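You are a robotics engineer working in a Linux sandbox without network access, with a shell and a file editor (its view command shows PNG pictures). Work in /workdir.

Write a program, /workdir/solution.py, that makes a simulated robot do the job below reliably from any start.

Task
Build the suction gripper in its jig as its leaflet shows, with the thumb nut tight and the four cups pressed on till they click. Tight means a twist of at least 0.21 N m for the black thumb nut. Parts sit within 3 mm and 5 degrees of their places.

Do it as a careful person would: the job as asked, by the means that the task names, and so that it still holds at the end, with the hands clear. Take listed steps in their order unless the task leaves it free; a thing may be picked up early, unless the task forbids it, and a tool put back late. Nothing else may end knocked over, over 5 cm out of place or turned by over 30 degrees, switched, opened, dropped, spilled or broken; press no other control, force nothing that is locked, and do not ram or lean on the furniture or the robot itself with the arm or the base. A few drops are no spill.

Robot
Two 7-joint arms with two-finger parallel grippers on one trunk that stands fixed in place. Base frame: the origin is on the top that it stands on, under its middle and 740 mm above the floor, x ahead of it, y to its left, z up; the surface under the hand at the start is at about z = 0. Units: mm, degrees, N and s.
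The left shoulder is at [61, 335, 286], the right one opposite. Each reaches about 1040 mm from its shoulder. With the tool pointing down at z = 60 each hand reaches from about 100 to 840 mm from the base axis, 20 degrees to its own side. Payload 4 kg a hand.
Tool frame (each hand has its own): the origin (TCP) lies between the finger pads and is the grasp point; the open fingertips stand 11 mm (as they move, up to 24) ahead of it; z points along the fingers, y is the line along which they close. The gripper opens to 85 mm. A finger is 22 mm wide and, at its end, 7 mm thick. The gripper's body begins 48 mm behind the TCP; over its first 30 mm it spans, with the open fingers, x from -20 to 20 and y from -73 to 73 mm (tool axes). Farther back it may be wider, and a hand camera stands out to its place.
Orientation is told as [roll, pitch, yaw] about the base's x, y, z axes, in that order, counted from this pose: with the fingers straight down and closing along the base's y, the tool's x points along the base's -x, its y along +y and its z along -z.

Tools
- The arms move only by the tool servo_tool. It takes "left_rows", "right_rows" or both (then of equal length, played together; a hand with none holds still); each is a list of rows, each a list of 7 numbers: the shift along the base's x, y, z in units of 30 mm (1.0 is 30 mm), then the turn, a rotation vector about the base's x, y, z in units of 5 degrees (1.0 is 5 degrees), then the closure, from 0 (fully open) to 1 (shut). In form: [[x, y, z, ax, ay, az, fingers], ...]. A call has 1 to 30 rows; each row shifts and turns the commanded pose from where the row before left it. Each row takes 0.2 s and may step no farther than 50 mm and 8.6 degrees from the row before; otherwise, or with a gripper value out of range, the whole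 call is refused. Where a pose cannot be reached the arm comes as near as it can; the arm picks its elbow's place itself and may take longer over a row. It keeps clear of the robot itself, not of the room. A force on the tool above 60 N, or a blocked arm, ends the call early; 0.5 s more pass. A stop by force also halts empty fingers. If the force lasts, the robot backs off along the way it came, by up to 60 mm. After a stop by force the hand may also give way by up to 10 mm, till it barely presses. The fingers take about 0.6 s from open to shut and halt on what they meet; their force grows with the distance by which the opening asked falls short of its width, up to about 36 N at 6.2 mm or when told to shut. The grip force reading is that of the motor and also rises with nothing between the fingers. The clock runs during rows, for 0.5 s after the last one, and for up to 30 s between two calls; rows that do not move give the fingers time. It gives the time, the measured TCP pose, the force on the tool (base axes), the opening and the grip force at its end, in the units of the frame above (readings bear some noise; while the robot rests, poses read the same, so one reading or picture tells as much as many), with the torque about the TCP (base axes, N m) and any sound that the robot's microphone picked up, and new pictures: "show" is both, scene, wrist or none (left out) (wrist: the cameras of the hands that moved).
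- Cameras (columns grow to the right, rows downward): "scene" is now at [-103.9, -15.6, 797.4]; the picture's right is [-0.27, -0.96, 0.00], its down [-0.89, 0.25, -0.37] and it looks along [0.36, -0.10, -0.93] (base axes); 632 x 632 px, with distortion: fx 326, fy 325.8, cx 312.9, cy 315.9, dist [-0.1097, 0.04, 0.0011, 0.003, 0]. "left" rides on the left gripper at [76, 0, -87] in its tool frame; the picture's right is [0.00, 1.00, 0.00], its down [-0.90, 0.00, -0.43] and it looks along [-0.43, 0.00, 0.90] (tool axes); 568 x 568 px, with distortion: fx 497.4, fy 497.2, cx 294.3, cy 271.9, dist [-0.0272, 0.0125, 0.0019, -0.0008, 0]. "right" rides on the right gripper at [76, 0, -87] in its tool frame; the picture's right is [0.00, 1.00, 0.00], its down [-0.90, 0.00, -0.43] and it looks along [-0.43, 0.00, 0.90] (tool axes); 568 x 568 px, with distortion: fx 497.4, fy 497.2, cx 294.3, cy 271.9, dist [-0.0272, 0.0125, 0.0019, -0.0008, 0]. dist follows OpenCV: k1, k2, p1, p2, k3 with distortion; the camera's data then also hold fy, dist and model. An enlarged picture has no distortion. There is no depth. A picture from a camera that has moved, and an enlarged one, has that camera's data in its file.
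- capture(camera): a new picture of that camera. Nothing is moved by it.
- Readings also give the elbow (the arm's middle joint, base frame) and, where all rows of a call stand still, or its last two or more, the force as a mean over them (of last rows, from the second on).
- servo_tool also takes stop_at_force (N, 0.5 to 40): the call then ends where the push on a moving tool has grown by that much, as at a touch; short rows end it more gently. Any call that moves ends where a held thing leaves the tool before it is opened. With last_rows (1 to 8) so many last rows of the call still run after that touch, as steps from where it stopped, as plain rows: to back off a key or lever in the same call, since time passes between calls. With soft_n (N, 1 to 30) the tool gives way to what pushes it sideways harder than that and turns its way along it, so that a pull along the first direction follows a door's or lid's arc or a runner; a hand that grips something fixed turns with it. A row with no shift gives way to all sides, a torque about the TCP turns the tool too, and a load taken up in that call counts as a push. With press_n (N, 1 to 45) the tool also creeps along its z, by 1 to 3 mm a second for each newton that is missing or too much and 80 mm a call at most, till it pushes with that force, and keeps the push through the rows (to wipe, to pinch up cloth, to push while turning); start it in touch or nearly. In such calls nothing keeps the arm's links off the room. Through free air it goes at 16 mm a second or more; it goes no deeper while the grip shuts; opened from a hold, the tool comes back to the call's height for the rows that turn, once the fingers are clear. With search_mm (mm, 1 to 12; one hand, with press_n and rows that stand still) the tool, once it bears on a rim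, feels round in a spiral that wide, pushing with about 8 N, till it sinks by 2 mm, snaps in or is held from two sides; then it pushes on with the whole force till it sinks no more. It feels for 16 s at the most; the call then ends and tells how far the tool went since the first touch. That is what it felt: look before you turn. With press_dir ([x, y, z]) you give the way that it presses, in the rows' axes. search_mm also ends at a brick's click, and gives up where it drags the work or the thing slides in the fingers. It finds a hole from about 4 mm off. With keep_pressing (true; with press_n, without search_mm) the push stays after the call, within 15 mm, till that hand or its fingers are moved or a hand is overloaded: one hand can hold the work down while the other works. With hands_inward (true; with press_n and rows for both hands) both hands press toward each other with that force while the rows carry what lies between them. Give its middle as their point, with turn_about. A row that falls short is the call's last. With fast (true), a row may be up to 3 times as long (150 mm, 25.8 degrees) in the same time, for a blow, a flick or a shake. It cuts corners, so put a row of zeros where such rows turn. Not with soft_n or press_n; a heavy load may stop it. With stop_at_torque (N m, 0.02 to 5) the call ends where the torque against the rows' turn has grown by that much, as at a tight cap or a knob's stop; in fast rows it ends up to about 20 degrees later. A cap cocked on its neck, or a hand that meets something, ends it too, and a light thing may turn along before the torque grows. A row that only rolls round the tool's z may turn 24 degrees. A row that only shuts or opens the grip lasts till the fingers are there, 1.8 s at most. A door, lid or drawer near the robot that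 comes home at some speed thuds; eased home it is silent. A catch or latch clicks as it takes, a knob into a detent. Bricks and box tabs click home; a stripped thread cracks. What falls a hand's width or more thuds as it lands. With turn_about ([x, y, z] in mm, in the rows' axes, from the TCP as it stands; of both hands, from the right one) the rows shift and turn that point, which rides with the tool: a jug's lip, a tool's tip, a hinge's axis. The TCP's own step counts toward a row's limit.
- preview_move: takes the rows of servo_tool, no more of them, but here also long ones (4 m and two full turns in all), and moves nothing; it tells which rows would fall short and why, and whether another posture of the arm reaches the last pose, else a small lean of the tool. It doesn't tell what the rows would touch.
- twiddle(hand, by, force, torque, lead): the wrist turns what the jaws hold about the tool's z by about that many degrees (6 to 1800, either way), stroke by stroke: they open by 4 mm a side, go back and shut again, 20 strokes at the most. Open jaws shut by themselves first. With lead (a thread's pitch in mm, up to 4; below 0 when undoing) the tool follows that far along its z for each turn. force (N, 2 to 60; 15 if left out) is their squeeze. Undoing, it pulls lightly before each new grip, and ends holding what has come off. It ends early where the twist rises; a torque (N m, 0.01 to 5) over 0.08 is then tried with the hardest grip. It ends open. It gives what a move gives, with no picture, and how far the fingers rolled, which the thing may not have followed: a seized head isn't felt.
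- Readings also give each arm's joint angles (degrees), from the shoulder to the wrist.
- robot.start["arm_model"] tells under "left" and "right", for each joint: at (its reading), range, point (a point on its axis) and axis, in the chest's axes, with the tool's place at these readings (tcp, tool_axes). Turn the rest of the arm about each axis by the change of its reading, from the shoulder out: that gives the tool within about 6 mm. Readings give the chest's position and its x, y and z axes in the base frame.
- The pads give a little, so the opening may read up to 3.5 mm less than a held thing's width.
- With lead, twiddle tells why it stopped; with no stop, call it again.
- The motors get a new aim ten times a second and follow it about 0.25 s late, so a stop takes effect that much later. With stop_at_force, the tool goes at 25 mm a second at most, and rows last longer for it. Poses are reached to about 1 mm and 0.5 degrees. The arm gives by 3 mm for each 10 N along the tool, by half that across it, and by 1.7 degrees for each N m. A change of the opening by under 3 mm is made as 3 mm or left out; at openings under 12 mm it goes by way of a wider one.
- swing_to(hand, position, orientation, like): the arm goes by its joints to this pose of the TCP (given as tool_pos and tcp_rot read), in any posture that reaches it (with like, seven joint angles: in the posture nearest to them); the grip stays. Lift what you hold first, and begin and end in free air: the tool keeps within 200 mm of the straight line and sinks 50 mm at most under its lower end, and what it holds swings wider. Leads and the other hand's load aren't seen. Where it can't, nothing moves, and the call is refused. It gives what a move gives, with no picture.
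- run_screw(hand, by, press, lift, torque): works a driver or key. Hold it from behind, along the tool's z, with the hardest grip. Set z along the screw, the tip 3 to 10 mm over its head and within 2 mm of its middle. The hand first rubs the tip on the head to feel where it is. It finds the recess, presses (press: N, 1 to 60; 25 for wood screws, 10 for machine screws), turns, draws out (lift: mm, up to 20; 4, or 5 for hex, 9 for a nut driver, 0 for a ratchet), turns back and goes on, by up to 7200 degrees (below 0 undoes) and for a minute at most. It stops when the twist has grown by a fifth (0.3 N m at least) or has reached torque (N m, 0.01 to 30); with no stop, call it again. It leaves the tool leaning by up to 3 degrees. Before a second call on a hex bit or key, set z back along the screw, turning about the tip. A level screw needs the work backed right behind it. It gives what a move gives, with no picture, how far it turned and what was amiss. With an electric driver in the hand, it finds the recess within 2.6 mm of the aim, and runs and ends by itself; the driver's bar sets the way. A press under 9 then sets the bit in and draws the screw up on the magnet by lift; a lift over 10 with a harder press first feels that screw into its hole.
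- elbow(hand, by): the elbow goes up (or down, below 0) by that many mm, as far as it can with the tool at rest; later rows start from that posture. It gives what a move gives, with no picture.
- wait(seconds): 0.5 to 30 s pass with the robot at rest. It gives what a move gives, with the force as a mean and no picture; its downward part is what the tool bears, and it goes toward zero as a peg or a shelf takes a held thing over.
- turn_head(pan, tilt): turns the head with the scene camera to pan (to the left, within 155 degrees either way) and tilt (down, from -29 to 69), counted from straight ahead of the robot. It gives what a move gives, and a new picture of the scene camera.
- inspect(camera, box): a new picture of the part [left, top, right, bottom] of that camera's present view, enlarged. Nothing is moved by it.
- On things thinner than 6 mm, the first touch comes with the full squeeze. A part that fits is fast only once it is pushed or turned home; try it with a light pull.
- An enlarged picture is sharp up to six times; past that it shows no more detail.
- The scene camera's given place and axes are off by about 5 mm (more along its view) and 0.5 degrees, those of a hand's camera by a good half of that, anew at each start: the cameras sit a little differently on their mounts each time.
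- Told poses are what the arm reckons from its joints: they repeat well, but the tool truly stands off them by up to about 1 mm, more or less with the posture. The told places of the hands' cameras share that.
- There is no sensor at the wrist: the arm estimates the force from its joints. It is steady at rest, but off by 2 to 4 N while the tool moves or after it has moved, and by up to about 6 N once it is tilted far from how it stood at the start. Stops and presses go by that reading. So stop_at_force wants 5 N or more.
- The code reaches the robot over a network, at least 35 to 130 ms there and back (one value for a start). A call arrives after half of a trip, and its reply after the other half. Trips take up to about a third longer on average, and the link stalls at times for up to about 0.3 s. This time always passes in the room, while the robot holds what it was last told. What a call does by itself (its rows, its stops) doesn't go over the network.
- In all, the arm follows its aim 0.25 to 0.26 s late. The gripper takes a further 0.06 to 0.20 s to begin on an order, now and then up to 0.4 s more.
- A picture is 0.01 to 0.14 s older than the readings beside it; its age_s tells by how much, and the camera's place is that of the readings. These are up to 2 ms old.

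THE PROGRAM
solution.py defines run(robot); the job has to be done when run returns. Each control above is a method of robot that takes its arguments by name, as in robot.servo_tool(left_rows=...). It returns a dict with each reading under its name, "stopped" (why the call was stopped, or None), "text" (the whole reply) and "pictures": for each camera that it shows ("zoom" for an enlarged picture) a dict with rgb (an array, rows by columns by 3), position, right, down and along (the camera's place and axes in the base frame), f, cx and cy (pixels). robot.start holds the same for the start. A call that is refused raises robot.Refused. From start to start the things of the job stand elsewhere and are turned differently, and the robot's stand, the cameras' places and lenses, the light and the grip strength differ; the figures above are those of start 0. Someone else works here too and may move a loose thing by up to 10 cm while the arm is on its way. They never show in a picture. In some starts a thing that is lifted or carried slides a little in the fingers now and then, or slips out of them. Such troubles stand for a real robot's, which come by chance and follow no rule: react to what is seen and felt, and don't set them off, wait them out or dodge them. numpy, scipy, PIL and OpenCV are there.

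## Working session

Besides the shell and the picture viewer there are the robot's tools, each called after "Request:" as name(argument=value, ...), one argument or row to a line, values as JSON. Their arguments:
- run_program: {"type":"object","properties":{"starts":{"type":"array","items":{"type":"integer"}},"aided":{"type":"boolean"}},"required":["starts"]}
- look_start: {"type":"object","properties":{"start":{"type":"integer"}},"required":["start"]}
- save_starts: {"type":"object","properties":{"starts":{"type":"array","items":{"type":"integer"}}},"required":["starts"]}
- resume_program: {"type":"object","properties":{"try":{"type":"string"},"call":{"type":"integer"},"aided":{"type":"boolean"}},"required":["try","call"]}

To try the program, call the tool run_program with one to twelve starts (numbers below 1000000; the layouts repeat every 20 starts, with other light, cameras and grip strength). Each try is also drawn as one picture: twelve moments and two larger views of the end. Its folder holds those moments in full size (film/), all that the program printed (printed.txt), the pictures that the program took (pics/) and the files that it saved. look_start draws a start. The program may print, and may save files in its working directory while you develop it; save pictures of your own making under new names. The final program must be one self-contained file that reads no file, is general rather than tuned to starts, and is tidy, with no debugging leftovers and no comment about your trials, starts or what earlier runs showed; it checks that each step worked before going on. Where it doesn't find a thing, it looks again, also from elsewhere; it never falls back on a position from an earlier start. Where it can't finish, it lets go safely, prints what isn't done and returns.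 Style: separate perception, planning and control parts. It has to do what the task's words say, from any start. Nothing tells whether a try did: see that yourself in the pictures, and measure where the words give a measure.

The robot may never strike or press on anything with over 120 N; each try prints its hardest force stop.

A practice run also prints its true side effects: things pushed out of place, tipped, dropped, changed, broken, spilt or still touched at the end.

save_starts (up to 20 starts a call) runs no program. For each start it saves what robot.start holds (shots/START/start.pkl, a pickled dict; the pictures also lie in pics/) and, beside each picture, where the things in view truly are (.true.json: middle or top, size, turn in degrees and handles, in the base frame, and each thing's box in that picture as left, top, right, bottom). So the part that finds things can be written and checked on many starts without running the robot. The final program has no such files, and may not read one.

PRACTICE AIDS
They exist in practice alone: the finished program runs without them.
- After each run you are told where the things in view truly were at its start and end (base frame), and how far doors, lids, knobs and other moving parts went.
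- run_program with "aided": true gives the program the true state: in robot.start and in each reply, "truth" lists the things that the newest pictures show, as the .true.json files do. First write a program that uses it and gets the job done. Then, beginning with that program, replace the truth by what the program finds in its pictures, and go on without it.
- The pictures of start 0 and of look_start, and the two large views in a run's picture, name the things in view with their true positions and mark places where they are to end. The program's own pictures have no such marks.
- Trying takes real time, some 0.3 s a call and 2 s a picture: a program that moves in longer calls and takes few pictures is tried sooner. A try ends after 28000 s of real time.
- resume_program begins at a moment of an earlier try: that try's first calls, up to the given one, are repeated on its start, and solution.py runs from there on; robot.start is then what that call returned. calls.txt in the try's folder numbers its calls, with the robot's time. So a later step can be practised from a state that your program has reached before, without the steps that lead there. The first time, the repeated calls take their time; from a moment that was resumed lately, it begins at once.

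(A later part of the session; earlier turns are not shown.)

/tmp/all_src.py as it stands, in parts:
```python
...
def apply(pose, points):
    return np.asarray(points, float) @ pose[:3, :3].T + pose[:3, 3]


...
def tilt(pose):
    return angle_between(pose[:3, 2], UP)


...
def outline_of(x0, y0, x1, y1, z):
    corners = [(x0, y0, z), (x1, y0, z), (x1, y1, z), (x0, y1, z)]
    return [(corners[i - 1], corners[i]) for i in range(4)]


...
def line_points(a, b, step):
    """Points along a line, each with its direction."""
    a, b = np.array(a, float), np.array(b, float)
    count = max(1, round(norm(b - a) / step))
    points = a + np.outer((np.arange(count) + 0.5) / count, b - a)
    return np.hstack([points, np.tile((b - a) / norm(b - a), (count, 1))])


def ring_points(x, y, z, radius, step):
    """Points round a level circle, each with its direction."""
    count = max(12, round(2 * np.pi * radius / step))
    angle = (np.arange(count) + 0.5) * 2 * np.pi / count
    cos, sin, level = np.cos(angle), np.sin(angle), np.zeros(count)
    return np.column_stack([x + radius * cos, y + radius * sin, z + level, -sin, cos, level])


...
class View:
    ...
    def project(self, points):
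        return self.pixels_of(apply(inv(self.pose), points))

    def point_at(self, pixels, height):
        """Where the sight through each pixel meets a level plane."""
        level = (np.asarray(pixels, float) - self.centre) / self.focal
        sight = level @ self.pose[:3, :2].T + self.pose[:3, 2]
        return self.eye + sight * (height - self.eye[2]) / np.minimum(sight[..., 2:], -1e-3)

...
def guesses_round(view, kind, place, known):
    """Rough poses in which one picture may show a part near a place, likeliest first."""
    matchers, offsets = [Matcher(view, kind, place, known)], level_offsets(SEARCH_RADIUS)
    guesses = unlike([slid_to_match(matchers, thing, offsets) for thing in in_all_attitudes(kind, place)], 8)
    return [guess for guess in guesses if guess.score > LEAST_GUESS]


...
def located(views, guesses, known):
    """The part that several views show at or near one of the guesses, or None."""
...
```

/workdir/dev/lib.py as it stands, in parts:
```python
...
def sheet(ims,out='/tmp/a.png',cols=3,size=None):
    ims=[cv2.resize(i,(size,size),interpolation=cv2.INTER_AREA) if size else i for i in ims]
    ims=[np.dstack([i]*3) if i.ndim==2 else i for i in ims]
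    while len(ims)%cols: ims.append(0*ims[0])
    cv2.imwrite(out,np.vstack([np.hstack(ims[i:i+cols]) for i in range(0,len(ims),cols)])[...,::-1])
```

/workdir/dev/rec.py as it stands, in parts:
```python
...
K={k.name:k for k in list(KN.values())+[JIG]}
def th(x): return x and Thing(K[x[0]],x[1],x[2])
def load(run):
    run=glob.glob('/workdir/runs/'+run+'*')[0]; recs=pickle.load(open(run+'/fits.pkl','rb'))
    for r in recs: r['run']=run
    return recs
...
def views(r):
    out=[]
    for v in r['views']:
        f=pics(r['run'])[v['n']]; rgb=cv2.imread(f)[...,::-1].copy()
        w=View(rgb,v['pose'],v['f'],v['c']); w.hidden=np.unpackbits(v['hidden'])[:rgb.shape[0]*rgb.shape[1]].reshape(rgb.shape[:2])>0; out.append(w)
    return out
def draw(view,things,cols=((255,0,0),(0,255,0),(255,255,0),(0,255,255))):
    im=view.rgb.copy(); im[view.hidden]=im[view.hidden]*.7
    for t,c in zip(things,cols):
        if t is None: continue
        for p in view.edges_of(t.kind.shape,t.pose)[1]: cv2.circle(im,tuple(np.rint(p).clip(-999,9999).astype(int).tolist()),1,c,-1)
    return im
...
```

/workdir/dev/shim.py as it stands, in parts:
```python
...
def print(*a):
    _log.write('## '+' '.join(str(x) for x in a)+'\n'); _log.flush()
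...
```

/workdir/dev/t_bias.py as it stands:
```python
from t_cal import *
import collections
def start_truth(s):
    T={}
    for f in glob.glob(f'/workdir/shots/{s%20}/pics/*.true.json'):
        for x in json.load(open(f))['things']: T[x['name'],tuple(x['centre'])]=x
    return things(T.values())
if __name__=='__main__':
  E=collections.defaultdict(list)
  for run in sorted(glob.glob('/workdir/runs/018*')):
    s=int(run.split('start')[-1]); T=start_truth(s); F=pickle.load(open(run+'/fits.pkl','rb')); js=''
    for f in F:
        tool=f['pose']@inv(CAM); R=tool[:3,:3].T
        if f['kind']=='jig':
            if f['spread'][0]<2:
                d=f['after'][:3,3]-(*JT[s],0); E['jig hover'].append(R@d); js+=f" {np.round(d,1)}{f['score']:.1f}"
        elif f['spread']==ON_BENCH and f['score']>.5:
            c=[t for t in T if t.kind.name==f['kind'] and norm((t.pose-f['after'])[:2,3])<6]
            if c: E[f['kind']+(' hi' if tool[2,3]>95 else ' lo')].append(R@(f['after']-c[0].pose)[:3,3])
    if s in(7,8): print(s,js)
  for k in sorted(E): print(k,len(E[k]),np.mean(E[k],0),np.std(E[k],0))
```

View /tmp/a1.png

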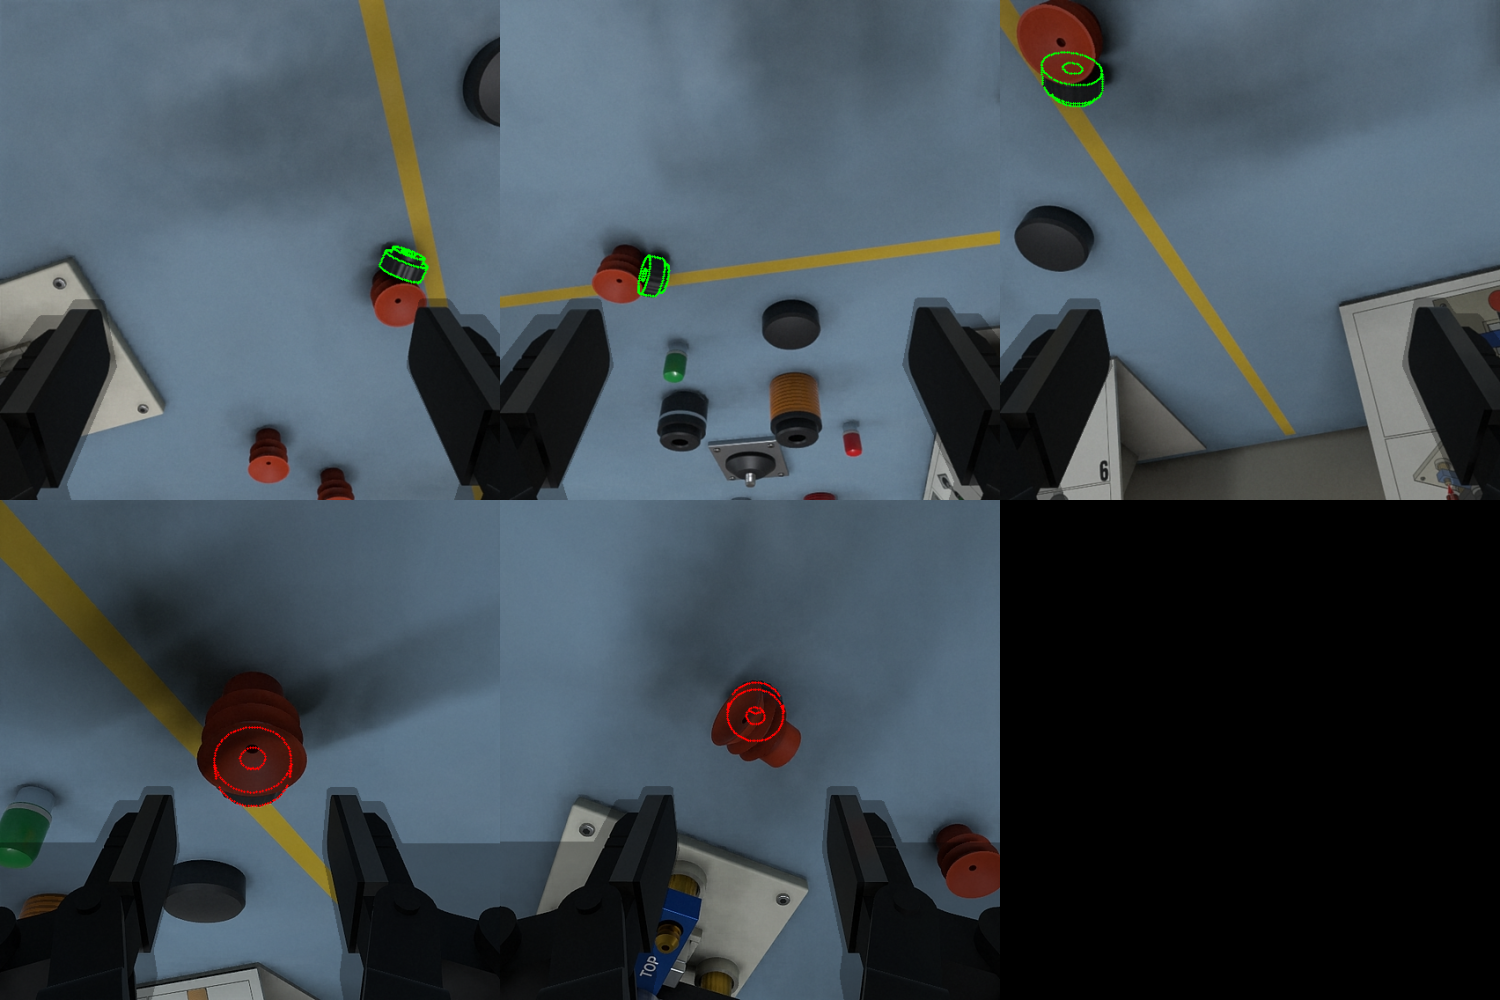

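```bash
cd /workdir/dev && python3 rec.py 033_start42 610 && cp /tmp/a.png /tmp/a1.png; awk '/^ *22[5-9] t/{p=1} /^ *236 t/{p=0} p' ../runs/033_start42/log.txt | grep -v inspect | cut -c1-220; grep -E '^## (GUESS|SURVEY)' ../runs/033_start42/log.txt | cut -c1-170 | awk 'NR<=34'
```

```text
225 t614 servo_t n5 d[-19.4, -16.1, -6.2] l  p[105.7, -228.8, 121.4] r[-0.1, -10.0, -120.3] F[-1.5, -0.5, 0.7] w50.4 g0 j[17, 88, -24, 49, -124] e609
## AGAIN suction cup s0.86 moved[1.2, -1.5, 0.0]
227 t616 servo_t n7 d[1.2, -1.2, -59.8] l  p[106.5, -229.6, 61.5] r[0.0, -10.1, -119.9] F[-0.4, -1.2, 0.4] w50.4 g0 j[15, 91, -26, 41, -121] e584
## AGAIN suction cup s0.82 moved[0.1, -0.2, 0.0]
229 t618 servo_t n3 d[0.2, -0.1, -1.9] l  p[106.5, -229.6, 59.6] r[0.0, -10.1, -119.9] F[-1.9, 1.6, 1.1] w50.4 g0 j[15, 91, -27, 40, -121] e583
230 t620 servo_t n9 d[0.0, 0.0, -28.0] l {'stop_at_force': 7.0} p[106.6, -229.9, 31.4] r[-0.1, -10.1, -119.9] F[-0.5, -0.1, 1.4] w50.4 g0 j[14, 91, -28, 37, -120] e568
231 t622 servo_t n3 d[0.0, 0.0, 0.0] l  p[106.9, -229.8, 32.5] r[0.0, -10.2, -119.9] F[-0.4, 0.1, 4.5] w21.7 g27 j[14, 91, -28, 37, -120] e569
232 t624 servo_t n8 d[0.0, 0.0, 88.6] l  p[106.7, -229.9, 120.0] r[0.0, -10.1, -119.9] F[-0.5, 1.6, 1.0] w21.7 g27 j[18, 88, -24, 48, -124] e608
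## HELD suction cup s0.65 moved[-0.1, 0.3, 0.1] [0.0, -0.0, 0.0] tilt 0.1
234 t626 servo_t n11 d[214.4, 253.3, 0.1] l  p[226.3, -89.1, 120.6] r[-0.2, -10.3, -111.9] F[-1.8, -0.2, 1.6] w0.0 g22 j[18, 109, -26, 40, -108] e654 T[-0.03, -0.43, 0.08] STOP=stopped in row 6 (left hand): the held thin
## suction cup: the part has slipped out of the left hand
235 t627 servo_t n3 d[0.0, 0.0, 0.0] l  p[225.9, -89.4, 120.7] r[-0.2, -10.1, -112.0] F[-2.0, -0.6, 2.3] w0.0 g21 j[18, 109, -26, 40, -109] e653
## SURVEY [(' cup', 102, -235, 0.88), (' cup', 264, -218, 0.83), (' cup', 364, 84, 0.81), (' cup', 433, -141, 0.79), ('lder', 191, -296, 0.71), ('lder', 329, -187, 0.68),
## GUESS suction cup at [223.0, -97.0, 15.0] [(263, -62, 135, 0.57), (262, -61, 45, 0.55), (261, -57, 22, 0.46), (262, -60, 158, 0.44)] TRUE None cpu2
## GUESS suction cup at [319.0, -95.0, 20.0] [(301, -75, 45, 0.6), (307, -63, 0, 0.55), (300, -70, 135, 0.54), (370, -60, 158, 0.52)] TRUE None cpu2
## GUESS suction cup at [319.0, -50.0, 60.0] [(320, -49, 45, 0.65), (320, -49, 158, 0.63), (321, 24, 180, 0.55), (321, -40, 0, 0.55)] TRUE None cpu1
## GUESS suction cup at [319.0, -5.0, 20.0] [(316, 9, 180, 0.62), (317, -78, 0, 0.54), (318, 14, 22, 0.53), (373, -57, 22, 0.46)] TRUE None cpu1
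## SURVEY [(' cup', 264, -218, 0.83), (' cup', 364, 84, 0.81), (' cup', 433, -141, 0.79)] MISSING
## GUESS suction cup at [358.0, -183.0, 15.0] [(356, -184, 22, 1.36), (355, -182, 180, 1.16), (363, -183, 22, 1.14), (356, -179, 45, 1.1)] TRUE None cpu2
## GUESS suction cup at [435.0, -141.0, 15.0] [(365, -185, 0, 0.56), (360, -183, 158, 0.45), (360, -183, 112, 0.39), (361, -179, 45, 0.39)] TRUE None cpu2
## GUESS suction cup at [223.0, -97.0, 15.0] [(262, -47, 158, 0.61), (262, -47, 0, 0.52), (263, -51, 45, 0.47), (260, -48, 45, 0.44)] TRUE None cpu2
## GUESS suction cup at [319.0, -95.0, 20.0] [(304, -37, 22, 0.68), (296, -127, 22, 0.65), (307, -45, 22, 0.64), (370, -46, 180, 0.63)] TRUE None cpu1
## GUESS suction cup at [319.0, -50.0, 60.0] [(313, -122, 22, 0.77), (314, -122, 158, 0.71), (373, -49, 180, 0.62), (314, 20, 158, 0.59)] TRUE None cpu1
## GUESS suction cup at [319.0, -5.0, 20.0] [(308, -56, 22, 0.65), (303, -62, 22, 0.65), (297, 27, 22, 0.59), (370, -55, 180, 0.59)] TRUE None cpu1
## SURVEY [(' cup', 360, -184, 0.86)] MISSING
## GUESS suction cup at [90.0, -50.0, 15.0] [(48, -4, 45, 0.44), (53, -14, 22, 0.42), (44, -3, 135, 0.4), (49, 9, 68, 0.34)] TRUE None cpu2
## GUESS suction cup at [90.0, 80.0, 15.0] [(27, 31, 135, 0.37), (24, 31, 158, 0.37), (25, 31, 45, 0.36), (50, 5, 22, 0.31)] TRUE None cpu1
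## GUESS suction cup at [220.0, -440.0, 15.0] [(295, -515, 45, 0.46), (280, -515, 45, 0.34), (254, -515, 68, 0.34), (272, -515, 45, 0.32)] TRUE None cpu2
## GUESS suction cup at [220.0, -50.0, 15.0] [(267, -66, 22, 0.48), (253, -55, 22, 0.43), (255, -55, 135, 0.38), (252, -60, 158, 0.37)] TRUE None cpu1
## GUESS suction cup at [90.0, -440.0, 15.0] [(70, -366, 22, 0.31), (111, -368, 112, 0.3), (94, -396, 45, 0.26), (114, -367, 22, 0.26)] TRUE None cpu2
## GUESS suction cup at [220.0, -310.0, 15.0] [(145, -343, 45, 0.3), (181, -355, 112, 0.29), (177, -371, 45, 0.27), (161, -356, 112, 0.26)] TRUE None cpu1
## GUESS suction cup at [319.0, -95.0, 20.0] [(303, -37, 22, 0.68), (296, -126, 22, 0.67), (306, -44, 22, 0.64), (370, -46, 180, 0.63)] TRUE None cpu1
## GUESS suction cup at [319.0, -50.0, 60.0] [(312, -122, 22, 0.76), (313, -121, 158, 0.71), (374, -49, 180, 0.63), (324, -47, 22, 0.59)] TRUE None cpu1
## GUESS suction cup at [319.0, -5.0, 20.0] [(308, -57, 22, 0.67), (303, -63, 22, 0.66), (369, -55, 180, 0.58), (301, -60, 158, 0.56)] TRUE None cpu1
## SURVEY [] MISSING
## GUESS suction cup at [90.0, -440.0, 15.0] [(71, -366, 22, 0.3), (111, -368, 112, 0.3), (76, -387, 68, 0.26), (94, -396, 45, 0.26)] TRUE None cpu2
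## GUESS suction cup at [220.0, -440.0, 15.0] [(295, -515, 45, 0.46), (253, -515, 68, 0.35), (279, -515, 45, 0.34), (272, -515, 45, 0.32)] TRUE None cpu2
## GUESS suction cup at [220.0, -310.0, 15.0] [(145, -344, 45, 0.32), (157, -356, 112, 0.3), (157, -372, 45, 0.27), (145, -331, 68, 0.23)] TRUE None cpu1
## GUESS suction cup at [319.0, -95.0, 20.0] [(302, -36, 22, 0.69), (296, -125, 22, 0.68), (306, -44, 22, 0.66), (369, -46, 180, 0.63)] TRUE None cpu1
## GUESS suction cup at [319.0, -50.0, 60.0] [(313, -122, 22, 0.75), (314, -121, 158, 0.72), (325, -50, 0, 0.66), (374, -49, 180, 0.64)] TRUE None cpu1
## GUESS suction cup at [319.0, -5.0, 20.0] [(308, -57, 22, 0.65), (301, -62, 22, 0.65), (369, -56, 180, 0.59), (292, 20, 45, 0.54)] TRUE None cpu1
## SURVEY [] MISSING
## GUESS suction cup at [90.0, -440.0, 15.0] [(70, -366, 22, 0.31), (111, -368, 112, 0.29), (75, -388, 68, 0.27), (89, -371, 112, 0.26)] TRUE None cpu2
## GUESS suction cup at [220.0, -440.0, 15.0] [(292, -515, 45, 0.45), (253, -515, 68, 0.35), (264, -515, 45, 0.34), (272, -515, 45, 0.33)] TRUE None cpu2
## GUESS suction cup at [220.0, -310.0, 15.0] [(145, -345, 45, 0.31), (158, -356, 112, 0.3), (154, -372, 45, 0.27), (145, -331, 68, 0.23)] TRUE None cpu1
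## GUESS suction cup at [319.0, -95.0, 20.0] [(303, -36, 22, 0.69), (296, -125, 22, 0.68), (306, -44, 22, 0.67), (369, -46, 180, 0.63)] TRUE None cpu1
```

View /tmp/a1.png

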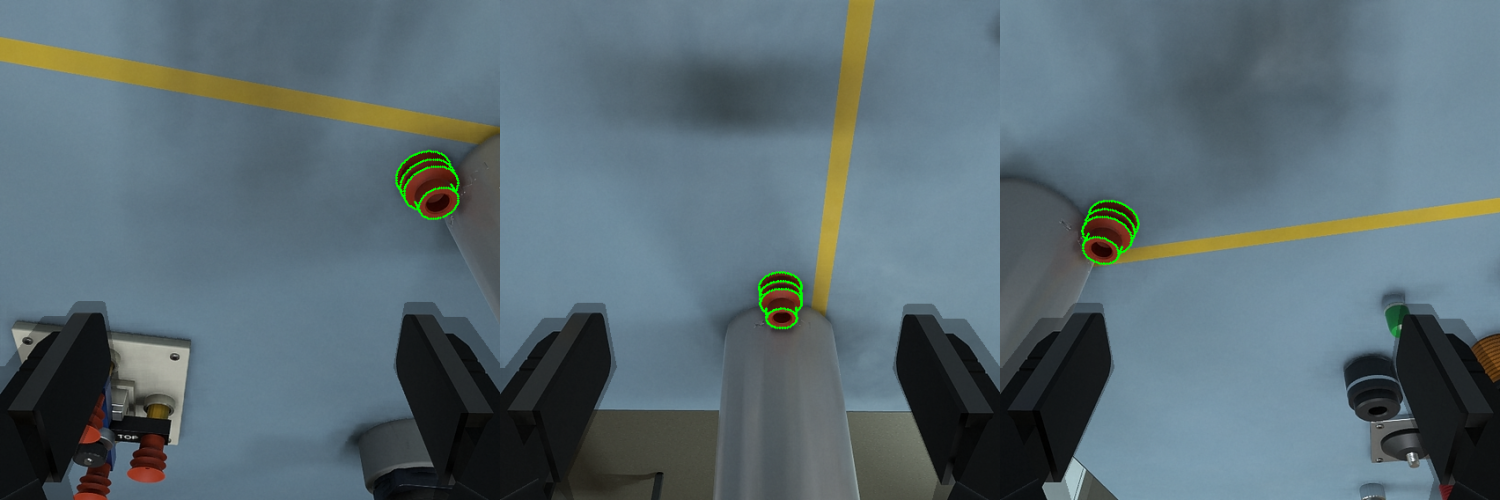

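```bash
cd /workdir/dev && cat > t_post.py <<'E'
from rec import *
recs=load('033_start42'); ims=[]
for r in recs:
    if r['n']==610 and r['tag']=='located':
        for v in views(r):
            im=v.rgb.copy()
            for rad,c in ((30,(255,0,0)),(40,(0,255,0)),(50,(255,255,0))):
              for z in (0,60,120):
                for p in v.project(ring_points(61,-335,z,rad,4.0)[:,:3]): cv2.circle(im,tuple(np.rint(p).clip(-999,9999).astype(int).tolist()),1,c,-1)
            ims.append(im); print(v.eye)
sheet(ims,cols=3,size=560)
E
python3 t_post.py; python3 - <<'E'
import pickle
s=pickle.load(open('/workdir/shots/0/start.pkl','rb'))
print(s['arm_model']['right']['point'])
E
ls ../shots | head -50 | tr '\n' ' '
```

```text
[ 243.06 -447.02  227.35]
[ 359.34 -312.26  227.25]
[ 246.54 -175.07  226.87]
[[60.0, -330.0, -128.3], [64.7, -327.3, 0.0], [124.3, -419.2, 179.8], [174.2, -510.5, 362.7], [305.4, -348.4, 364.1], [374.0, -267.8, 363.3], [374.1, -267.6, 195.8]]
0 1 10 11 12 13 14 15 16 17 18 19 2 3 4 5 6 7 8 9 
```

View /tmp/a.png

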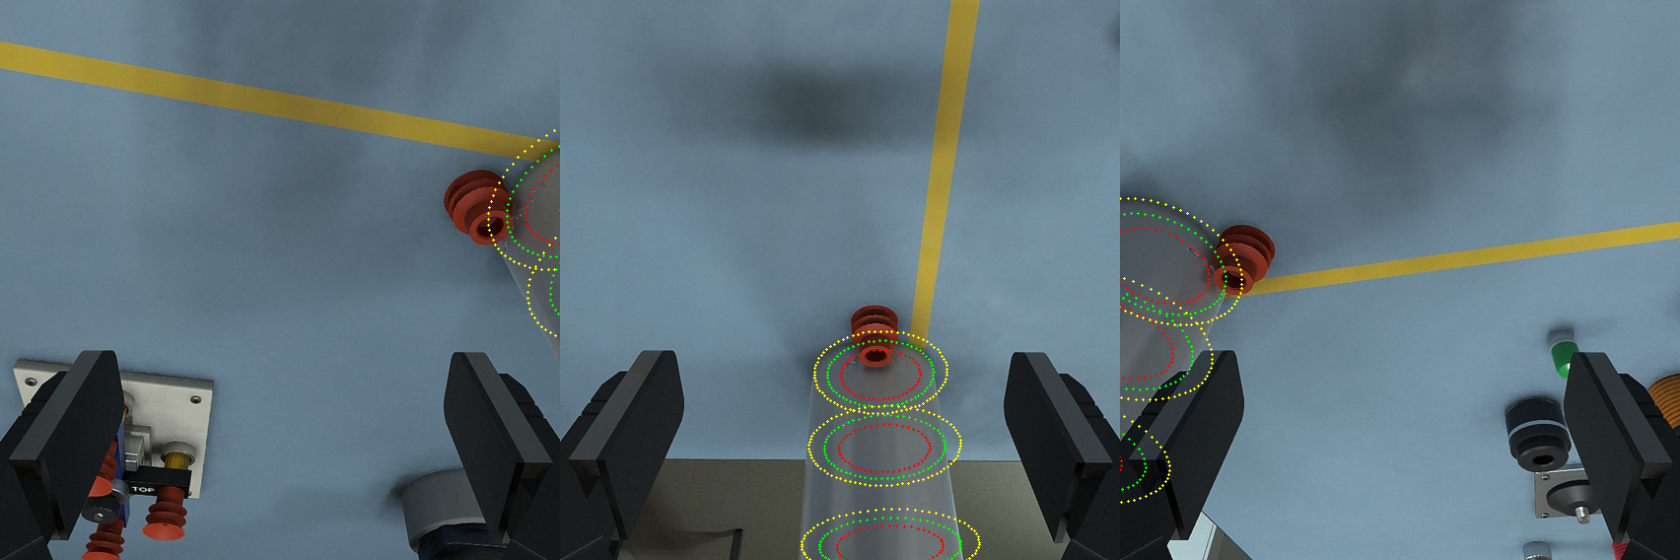

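View /workdir/runs/033_start42/film.png

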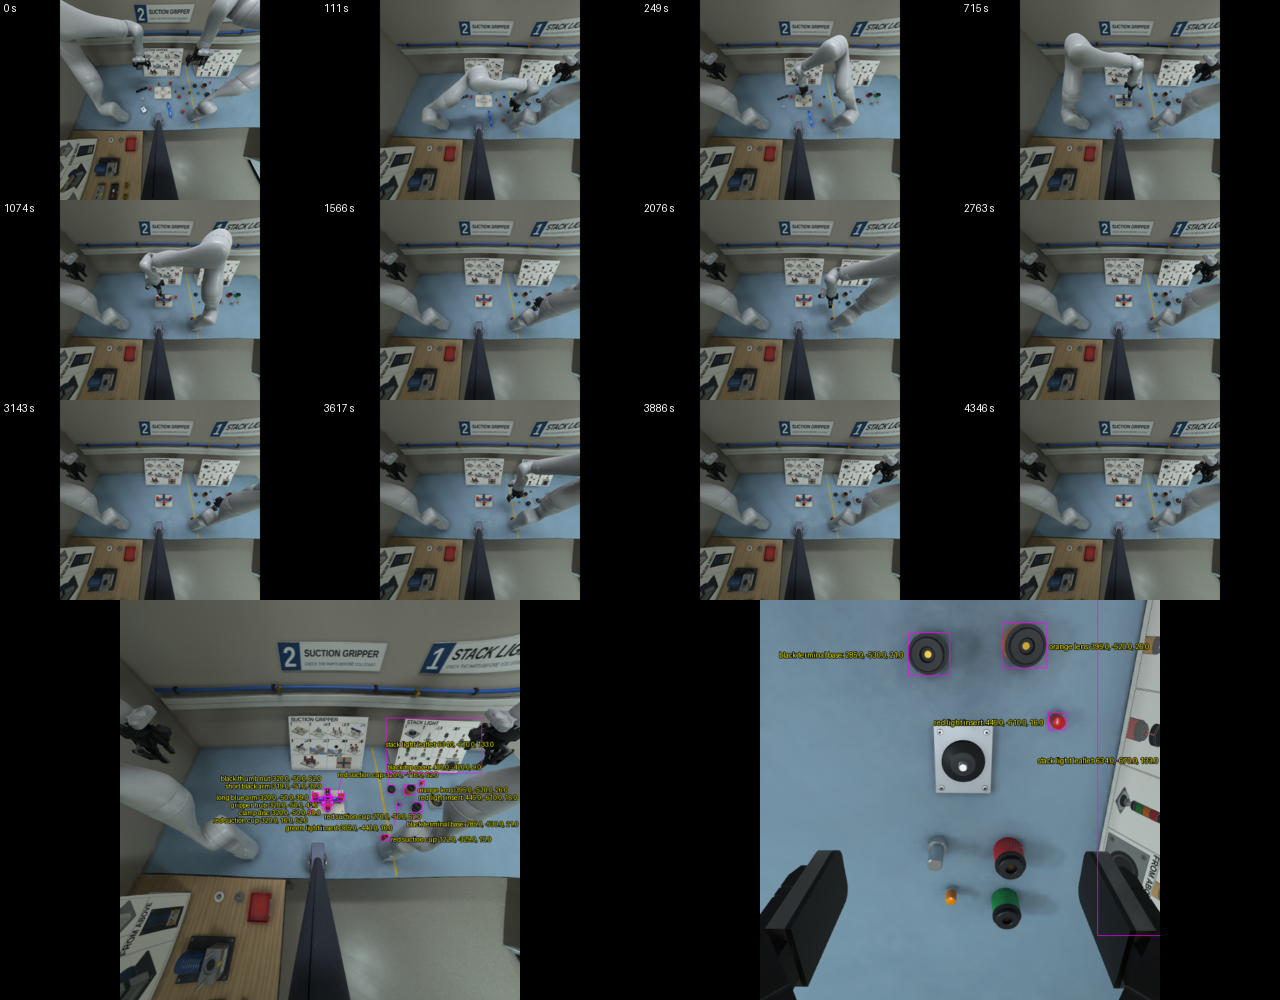

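```bash
cd /workdir/dev && ls; cat xdrop.py xfast.py; cat t_plan.py; cat t_bias.py | head -40
```

```text
base.py
collect.py
ed.py
ev.py
fits.py
g_grip.py
g_jig.py
g_joint.py
g_parts.py
g_side.py
jigpar.pkl
lg.py
lib.py
mont.py
pk.py
rec.py
scores.py
seed.py
shim.py
sm.py
t0.py
t_again.py
t_bias.py
t_cal.py
t_col.py
t_fp.py
t_kin.py
t_lie.py
t_lie2.py
t_nut.py
t_one.py
t_ov.py
t_plan.py
t_post.py
t_reg.py
t_sc.py
t_seg0.py
t_sv.py
vis.py
x1.py
x2.py
x3.py
x4.py
x5.py
x6.py
xcup.py
xdis.py
xdrop.py
xfast.py
xturn.py


# drops parts on purpose, tilted, somewhere on the way
_co0=Job.carry_over
_rng=None; _DROP=dict(p=0.4,most=7); _drops=[0]
def _co(self,goal):
    global _rng
    arm,plan=self.arm,self.plan
    if _rng is None: _rng=np.random.default_rng(int(abs(self.bench.jig.pose[1,3])*1000)+int(_tm.time())%1000)
    if plan.step is not None and _drops[0]<_DROP['most'] and _rng.random()<_DROP['p'] and not getattr(plan,'tried',0):
        _drops[0]+=1
        poses=arm.reach.glide(arm.aim,carrying(goal@inv(plan.load.pose),plan.load),arm.posture[6]); k=int(len(poses)*max(_rng.uniform(-.6,1.1),0))
        if k: arm.follow(poses[:k])
        here=arm.aim; room=self.bench.room()
        for _ in range(20):
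            t=here@turn(y=_rng.uniform(-45,45)*(.3 if plan.load.kind in BARS else 1))@turn(x=_rng.uniform(-15,15))
            if arm.reach.strain(t)<20 and room.hand_clearance(t,60)>15: break
        else: t=here
        arm.go_straight(t); L=plan.load.moved(t); print('DROP',plan.load.kind.name,_r(L.middle,0),'tilt',round(tilt(L.pose)))
        arm.open_to(plan.grip.width+25); arm.go_straight(here); arm.shut()
        raise Trouble('dropped on purpose')
    plan.tried=1
    return _co0(self,goal)
Job.carry_over=_co


# troubles while fastening; a cup and the long bar are first laid upside down
_once=set()
def _first(k):
    new=k not in _once; _once.add(k); return new
_tw0=Arm.twiddle
def _tw(self,*a):
    r=_tw0(self,*a)
    if _first('tw'): raise Trouble('injected while tightening')
    return r
Arm.twiddle=_tw
_ph0=Job.press_home
def _ph(self):
    _ph0(self)
    if _first('ph'):
        self.arm.open_to(45); self.arm.rise_to(130); raise Trouble('injected after the click')
Job.press_home=_ph
_ad0=Job.advance
def _ad(self,step):
    b=self.bench
    if (step.kind is LONG_ARM or step is STEPS[-1]) and _first(step):
        for want in (1,2):
            t=[t for t in b.loose if t.kind is step.kind][0]; t.pose=squared(t).pose
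            plan=next(chain(*[self.planner(t).shifts(t,want,l) for l in (EASY_GRASP,math.inf)]),None)
            if plan is None: print('NO PLAN',want); break
            self.carry_out(plan); self.arm.look(); print('SET',_vs(b.loose[-1],far=120))
        raise Trouble('turned over')
    _ad0(self,step)
Job.advance=_ad
from t_bias import *
from multiprocessing import Pool
SH=[(60,330,285.8),(60,-330,285.8)]; R={'left':Reach(SH[0]),'right':Reach(SH[1])}
K={k.name:k for k in KN.values()}
pit=lambda T:round(math.degrees(math.asin(np.clip(-T[2,0],-1,1))))
FS=[sorted(glob.glob(r+'/survey*.pkl'),key=lambda f:int(f.split('survey')[-1][:-4]))[0] for r in sorted(glob.glob('/workdir/runs/0[12][0-9]_*')) if glob.glob(r+'/survey*.pkl') and r.split('/')[-1][:3]>='017']
def bench(f):
    D=pickle.load(open(f,'rb'))
    b=Bench(SH); b.jig=Thing(JIG,D['jig']); b.clutter=D['clutter']; b.loose=[Thing(K[x[0]],x[1],.7) for x in D['loose']]; return b
def show(p): return f"{p.thing.kind.name[-4:]} {p.hand[0]} w{p.grip.width:.0f} o{p.opening-p.grip.width:.0f} c{contact(p.load,p.grip):.0f} p{pit(p.grasp)}>{pit(p.goal@inv(p.load.pose))} "+('seat' if p.step else f"t{tilt(p.goal):.0f}")
ATT={HOLDER:[turn(y=90)],CUP:[turn(y=90),turn(y=180)],HUB:[turn(y=90),turn(x=90)],NUT:[turn(y=90),turn(y=180)],DISC:[turn(y=180)],SHORT_ARM:[turn(x=90),turn(x=180)],LONG_ARM:[turn(x=90),turn(x=180)]}
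def case(seed,setup=False):
    rng=np.random.default_rng(seed); b=bench(FS[rng.integers(len(FS))]); n=rng.integers(13); s=STEPS[n]
    for st in STEPS[:n]:
        c=[t for t in b.loose if t.kind is st.kind]
        if c: b.loose.remove(c[0])
        b.done.append(st)
    c=[t for t in b.loose if t.kind is s.kind]
    if not c: return None
    o=c[0]; b.loose.remove(o); room=b.room()
    if len(c)>1: keep=c[1:]; b.clutter=np.vstack([b.clutter]+[k.skin for k in keep]); b.loose=[t for t in b.loose if t not in keep]
    while True:
        u=max(rng.uniform(-.6,1),0); p=o.middle[:2]*(1-u)+u*b.jig.pose[:2,3]+rng.normal(0,40,2)
        t=Thing(s.kind,flat(*p,rng.uniform(0,360))@ATT[s.kind][rng.integers(len(ATT[s.kind]))]); t=t.moved(shift(z=-t.bottom))
        if b.is_over_jig(t.skin): t=t.moved(shift(z=10.2))
        if min(norm(t.middle[:2]-c)-r for c,r in(((60,330),68),((60,-330),68),((0,0),50)))>0 and t.middle[0]>0 and room.load_clearance(t)>3 and not any(t.share_within(k,0)>0 for k in b.known): break
    if setup: b.loose.append(t); return b,s,t
    b.loose.append(t); out=f'{seed} {s.kind.name} {t.middle.round()} tilt {tilt(t.pose):.0f}:'; t0=time.time(); n=0
    for n in range(7):
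        P=next((p for x in b.to_move(s.kind) for p in Planner(b,R,'left',x).ways(x,s)),None)
        if not P: out+=' STUCK'; break
        r=R[P.hand]; st=b.over_jig(r,0); g=look_pose(P.grasp)
        g1=b.route(r,st,r.posture(st),g,P.opening)[1]
        b.loose.remove(P.thing); a=carrying(P.grasp,P.load); g2=b.route(r,a,r.posture(a),carrying(P.goal@inv(P.load.pose),P.load),P.grip.width,P.load)[1]; b.loose.append(P.thing)
        out+=' | '+show(P)+(f' GAP{g1:.0f},{g2:.0f}' if min(g1,g2)<8 else '')
        if P.step: break
        P.thing.pose=P.goal
    else: out+=' LOOP'
    return out+f' {time.time()-t0:.0f}s'
if __name__=='__main__':
    a,b=int(sys.argv[1]),int(sys.argv[2])
    with Pool(2) as p: res=[r for r in p.map(case,range(a,b),1) if r]
    for r in res:
        if '-a' in sys.argv or any(w in r for w in('STUCK','LOOP','GAP')): print(r)
    print(len(res),Counter(r.count('|') for r in res))
from t_cal import *
import collections
def start_truth(s):
    T={}
    for f in glob.glob(f'/workdir/shots/{s%20}/pics/*.true.json'):
        for x in json.load(open(f))['things']: T[x['name'],tuple(x['centre'])]=x
    return things(T.values())
if __name__=='__main__':
  E=collections.defaultdict(list)
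  for run in sorted(glob.glob('/workdir/runs/018*')):
    s=int(run.split('start')[-1]); T=start_truth(s); F=pickle.load(open(run+'/fits.pkl','rb')); js=''
    for f in F:
        tool=f['pose']@inv(CAM); R=tool[:3,:3].T
        if f['kind']=='jig':
            if f['spread'][0]<2:
                d=f['after'][:3,3]-(*JT[s],0); E['jig hover'].append(R@d); js+=f" {np.round(d,1)}{f['score']:.1f}"
        elif f['spread']==ON_BENCH and f['score']>.5:
            c=[t for t in T if t.kind.name==f['kind'] and norm((t.pose-f['after'])[:2,3])<6]
            if c: E[f['kind']+(' hi' if tool[2,3]>95 else ' lo')].append(R@(f['after']-c[0].pose)[:3,3])
    if s in(7,8): print(s,js)
  for k in sorted(E): print(k,len(E[k]),np.mean(E[k],0),np.std(E[k],0))
```

```bash
cd /workdir/dev && cat > t_mast.py <<'E'
from rec import *
ims=[]
for run in ('033_start42','033_start45'):
  for r in load(run):
    if r['tag'] in('located','guess'):
        for v0,v in zip(r['views'],[None]*3):
            P=v0['pose']; q=apply(inv(P),(0,0,30)); px=q[:2]/q[2]
            if q[2]>0 and abs(px).max()<.3 and q[2]<420: ims.append((run,r,v0['n'],np.round(P[:3,3]),round(q[2])))
seen=[];out=[]
for run,r,n,eye,d in sorted(ims,key=lambda x:x[4]):
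    if all(norm(eye-e)>90 for e in seen):
        seen.append(eye); print(run,n,eye,d)
        v=[w for w,v0 in zip(views(r),r['views']) if v0['n']==n][0]; im=v.rgb.copy()
        for (x0,x1,y),c in (((-20,20,20),(255,0,0)),((-40,40,40),(0,255,0))):
          for z in (0,50,100):
            for a,b in outline_of(x0,-y,x1,y,z):
              for p in v.project(line_points(a,b,4.)[:,:3]): cv2.circle(im,tuple(np.rint(p).clip(-999,9999).astype(int).tolist()),1,c,-1)
        out.append(im)
sheet(out[:6],cols=3,size=560)
E
python3 t_mast.py
```

```text
033_start45 585 [113. 183. 223.] 277
033_start45 580 [216.   6. 224.] 279
033_start45 568 [ 148. -127.  250.] 284
```

View /tmp/a.png

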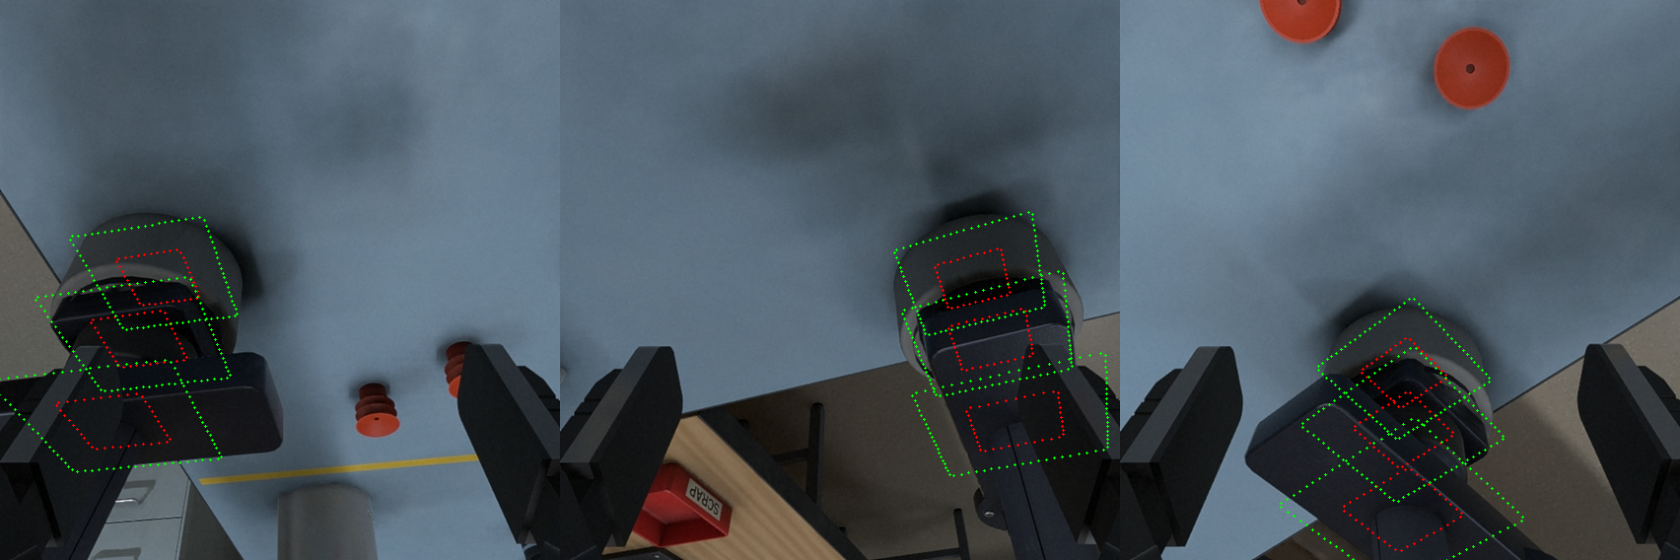

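```bash
cd /workdir/dev && cat > t_mast.py <<'E'
from rec import *
V={}
for r in load('033_start45'):
    for v0 in r['views']:
        if v0['n'] in (585,580,568) and v0['n'] not in V: V[v0['n']]=[w for w,x in zip(views(r),r['views']) if x is v0][0]
V=[V[n] for n in (585,580,568)]; s=V[0].rgb.shape[0]/560
def tri(obs):
    A=np.zeros((3,3));b=np.zeros(3)
    for i,px in obs:
        v=V[i]; d=v.point_at(np.array(px)*s,0)-v.eye; d/=norm(d); M=np.eye(3)-np.outer(d,d); A+=M; b+=M@v.eye
    return np.linalg.solve(A,b).round()
print(tri([(0,(280,445)),(1,(375,358))]), tri([(1,(510,340)),(2,(128,455))]))
out=[]
for v in V:
    im=np.clip(v.rgb*2.2,0,255).astype(np.uint8)
    P=[line_points(a,b,3.)[:,:3] for z in (85,115) for a,b in outline_of(-30,-25,70,25,z)]+[ring_points(0,0,z,50,3.)[:,:3] for z in (0,40)]
    for p in v.project(np.vstack(P)): cv2.circle(im,tuple(np.rint(p).clip(-999,9999).astype(int).tolist()),1,(0,255,0),-1)
    out.append(im)
sheet(out,cols=3,size=560)
E
python3 t_mast.py
```

```text
[ 84.  20. 126.] [ 94. -16. 137.]
```

View /tmp/a.png

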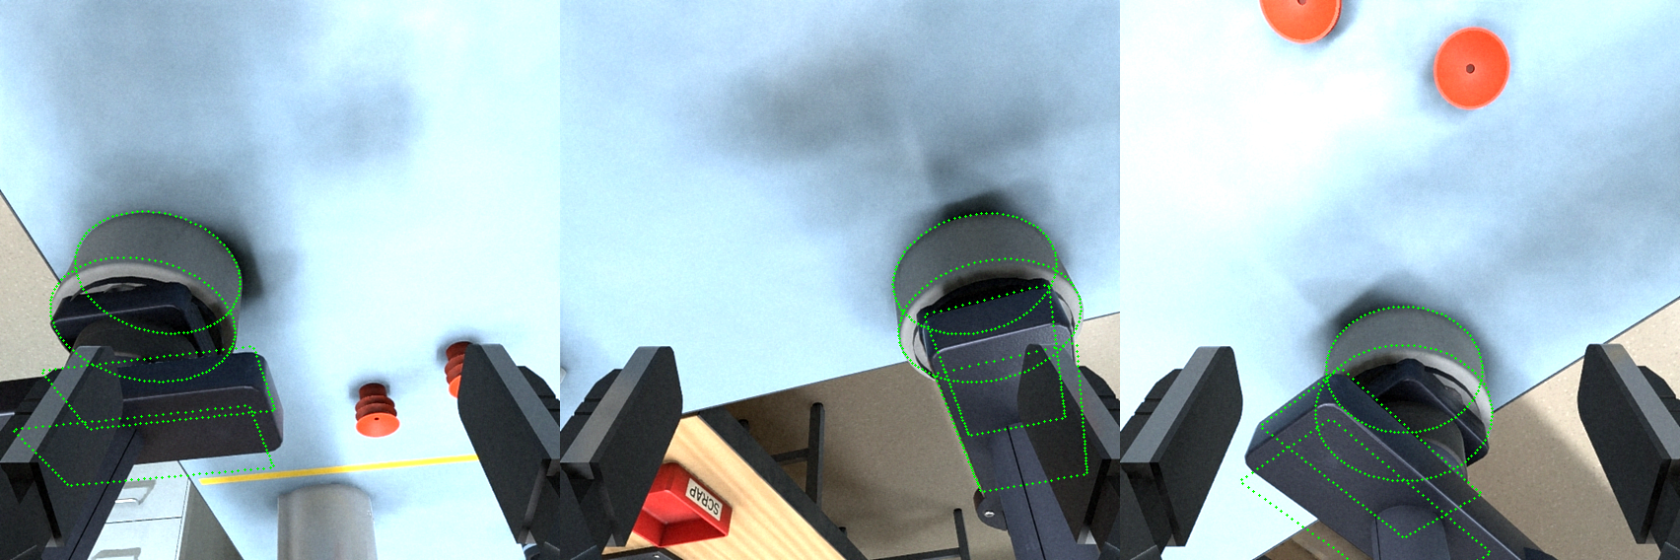

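```bash
cd /workdir/dev && cat ed.py; cat t_cal.py | head -20; cat > t_stack.py <<'E'
from rec import *
import sys,solution as S
S.can_lie=lambda t,k: True
recs=load('033_start45'); ims=[]
G=[r for r in recs if r['tag']=='guess']
for r in recs:
    if r['tag']=='located' and r['n'] in (342,426):
        V=views(r); known=[th(k) for k in r['known']]; kind=K[r['kind']]
        t=located(V,guesses_round(V[0],kind,r['place'],known),known)
        print(r['n'],kind.name,r['place'],t and (t.score,t.middle,tilt(t.pose),t.bottom))
        ims+=[draw(v,[None,t]) for v in V]
sheet(ims,cols=3,size=500)
E
python3 t_stack.py
```

```text
def sub(f,a,b):
    s=open(f).read(); assert s.count(a)==1,(f,a,s.count(a)); open(f,'w').write(s.replace(a,b))
def between(f,a,b,new):
    s=open(f).read(); assert s.count(a)==1,(f,a,s.count(a)); i=s.index(a); j=s.index(b,i+1) if b else len(s); open(f,'w').write(s[:i]+new+s[j:])
from fits import *
import json,re
np.set_printoptions(suppress=True,precision=2,linewidth=200)
def calviews(run):
    """raw calibration views per arm"""
    M=picmap(run); L={int(l.split()[0]):l for l in open(run+'/log.txt') if re.match(r' *\d+ t',l)}
    out={}
    for h in('left','right'):
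        ns=[n for n in sorted(M) if L[n].rstrip().endswith(h)][:3]; V=[]
        for n in ns:
            j=json.load(open(M[n][:-4]+'.json')); j=j.get('camera',j) if isinstance(j.get('camera'),dict) else j
            j['rgb']=np.array(Image.open(M[n]).convert('RGB')); v=View.of(j)
            tool=v.pose@inv(CAM); V.append(v.hiding([grid(*b.T) for b in hand_boxes(85)[3:]],tool))
        out[h]=V
    return out
CAM=np.eye(4); CAM[:3]=np.column_stack([(0,1,0),(-.90,0,-.43),(-.43,0,.90),(76,0,-87)]); CAM=rigid(CAM)
JT={0:(320,-100),1:(320,-50),2:(320,-50),3:(320,-50),4:(320,-50),5:(320,50),6:(320,-50),7:(320,50),8:(270,-50),9:(270,0),10:(320,0),11:(320,-100)}
if __name__=='__main__':
  A=[]
  for run in sorted(glob.glob('/workdir/runs/018*')):
342 suction cup [ 319.97 -128.35   15.  ] None
426 thumb nut [ 325.   -129.98   15.  ] None
```

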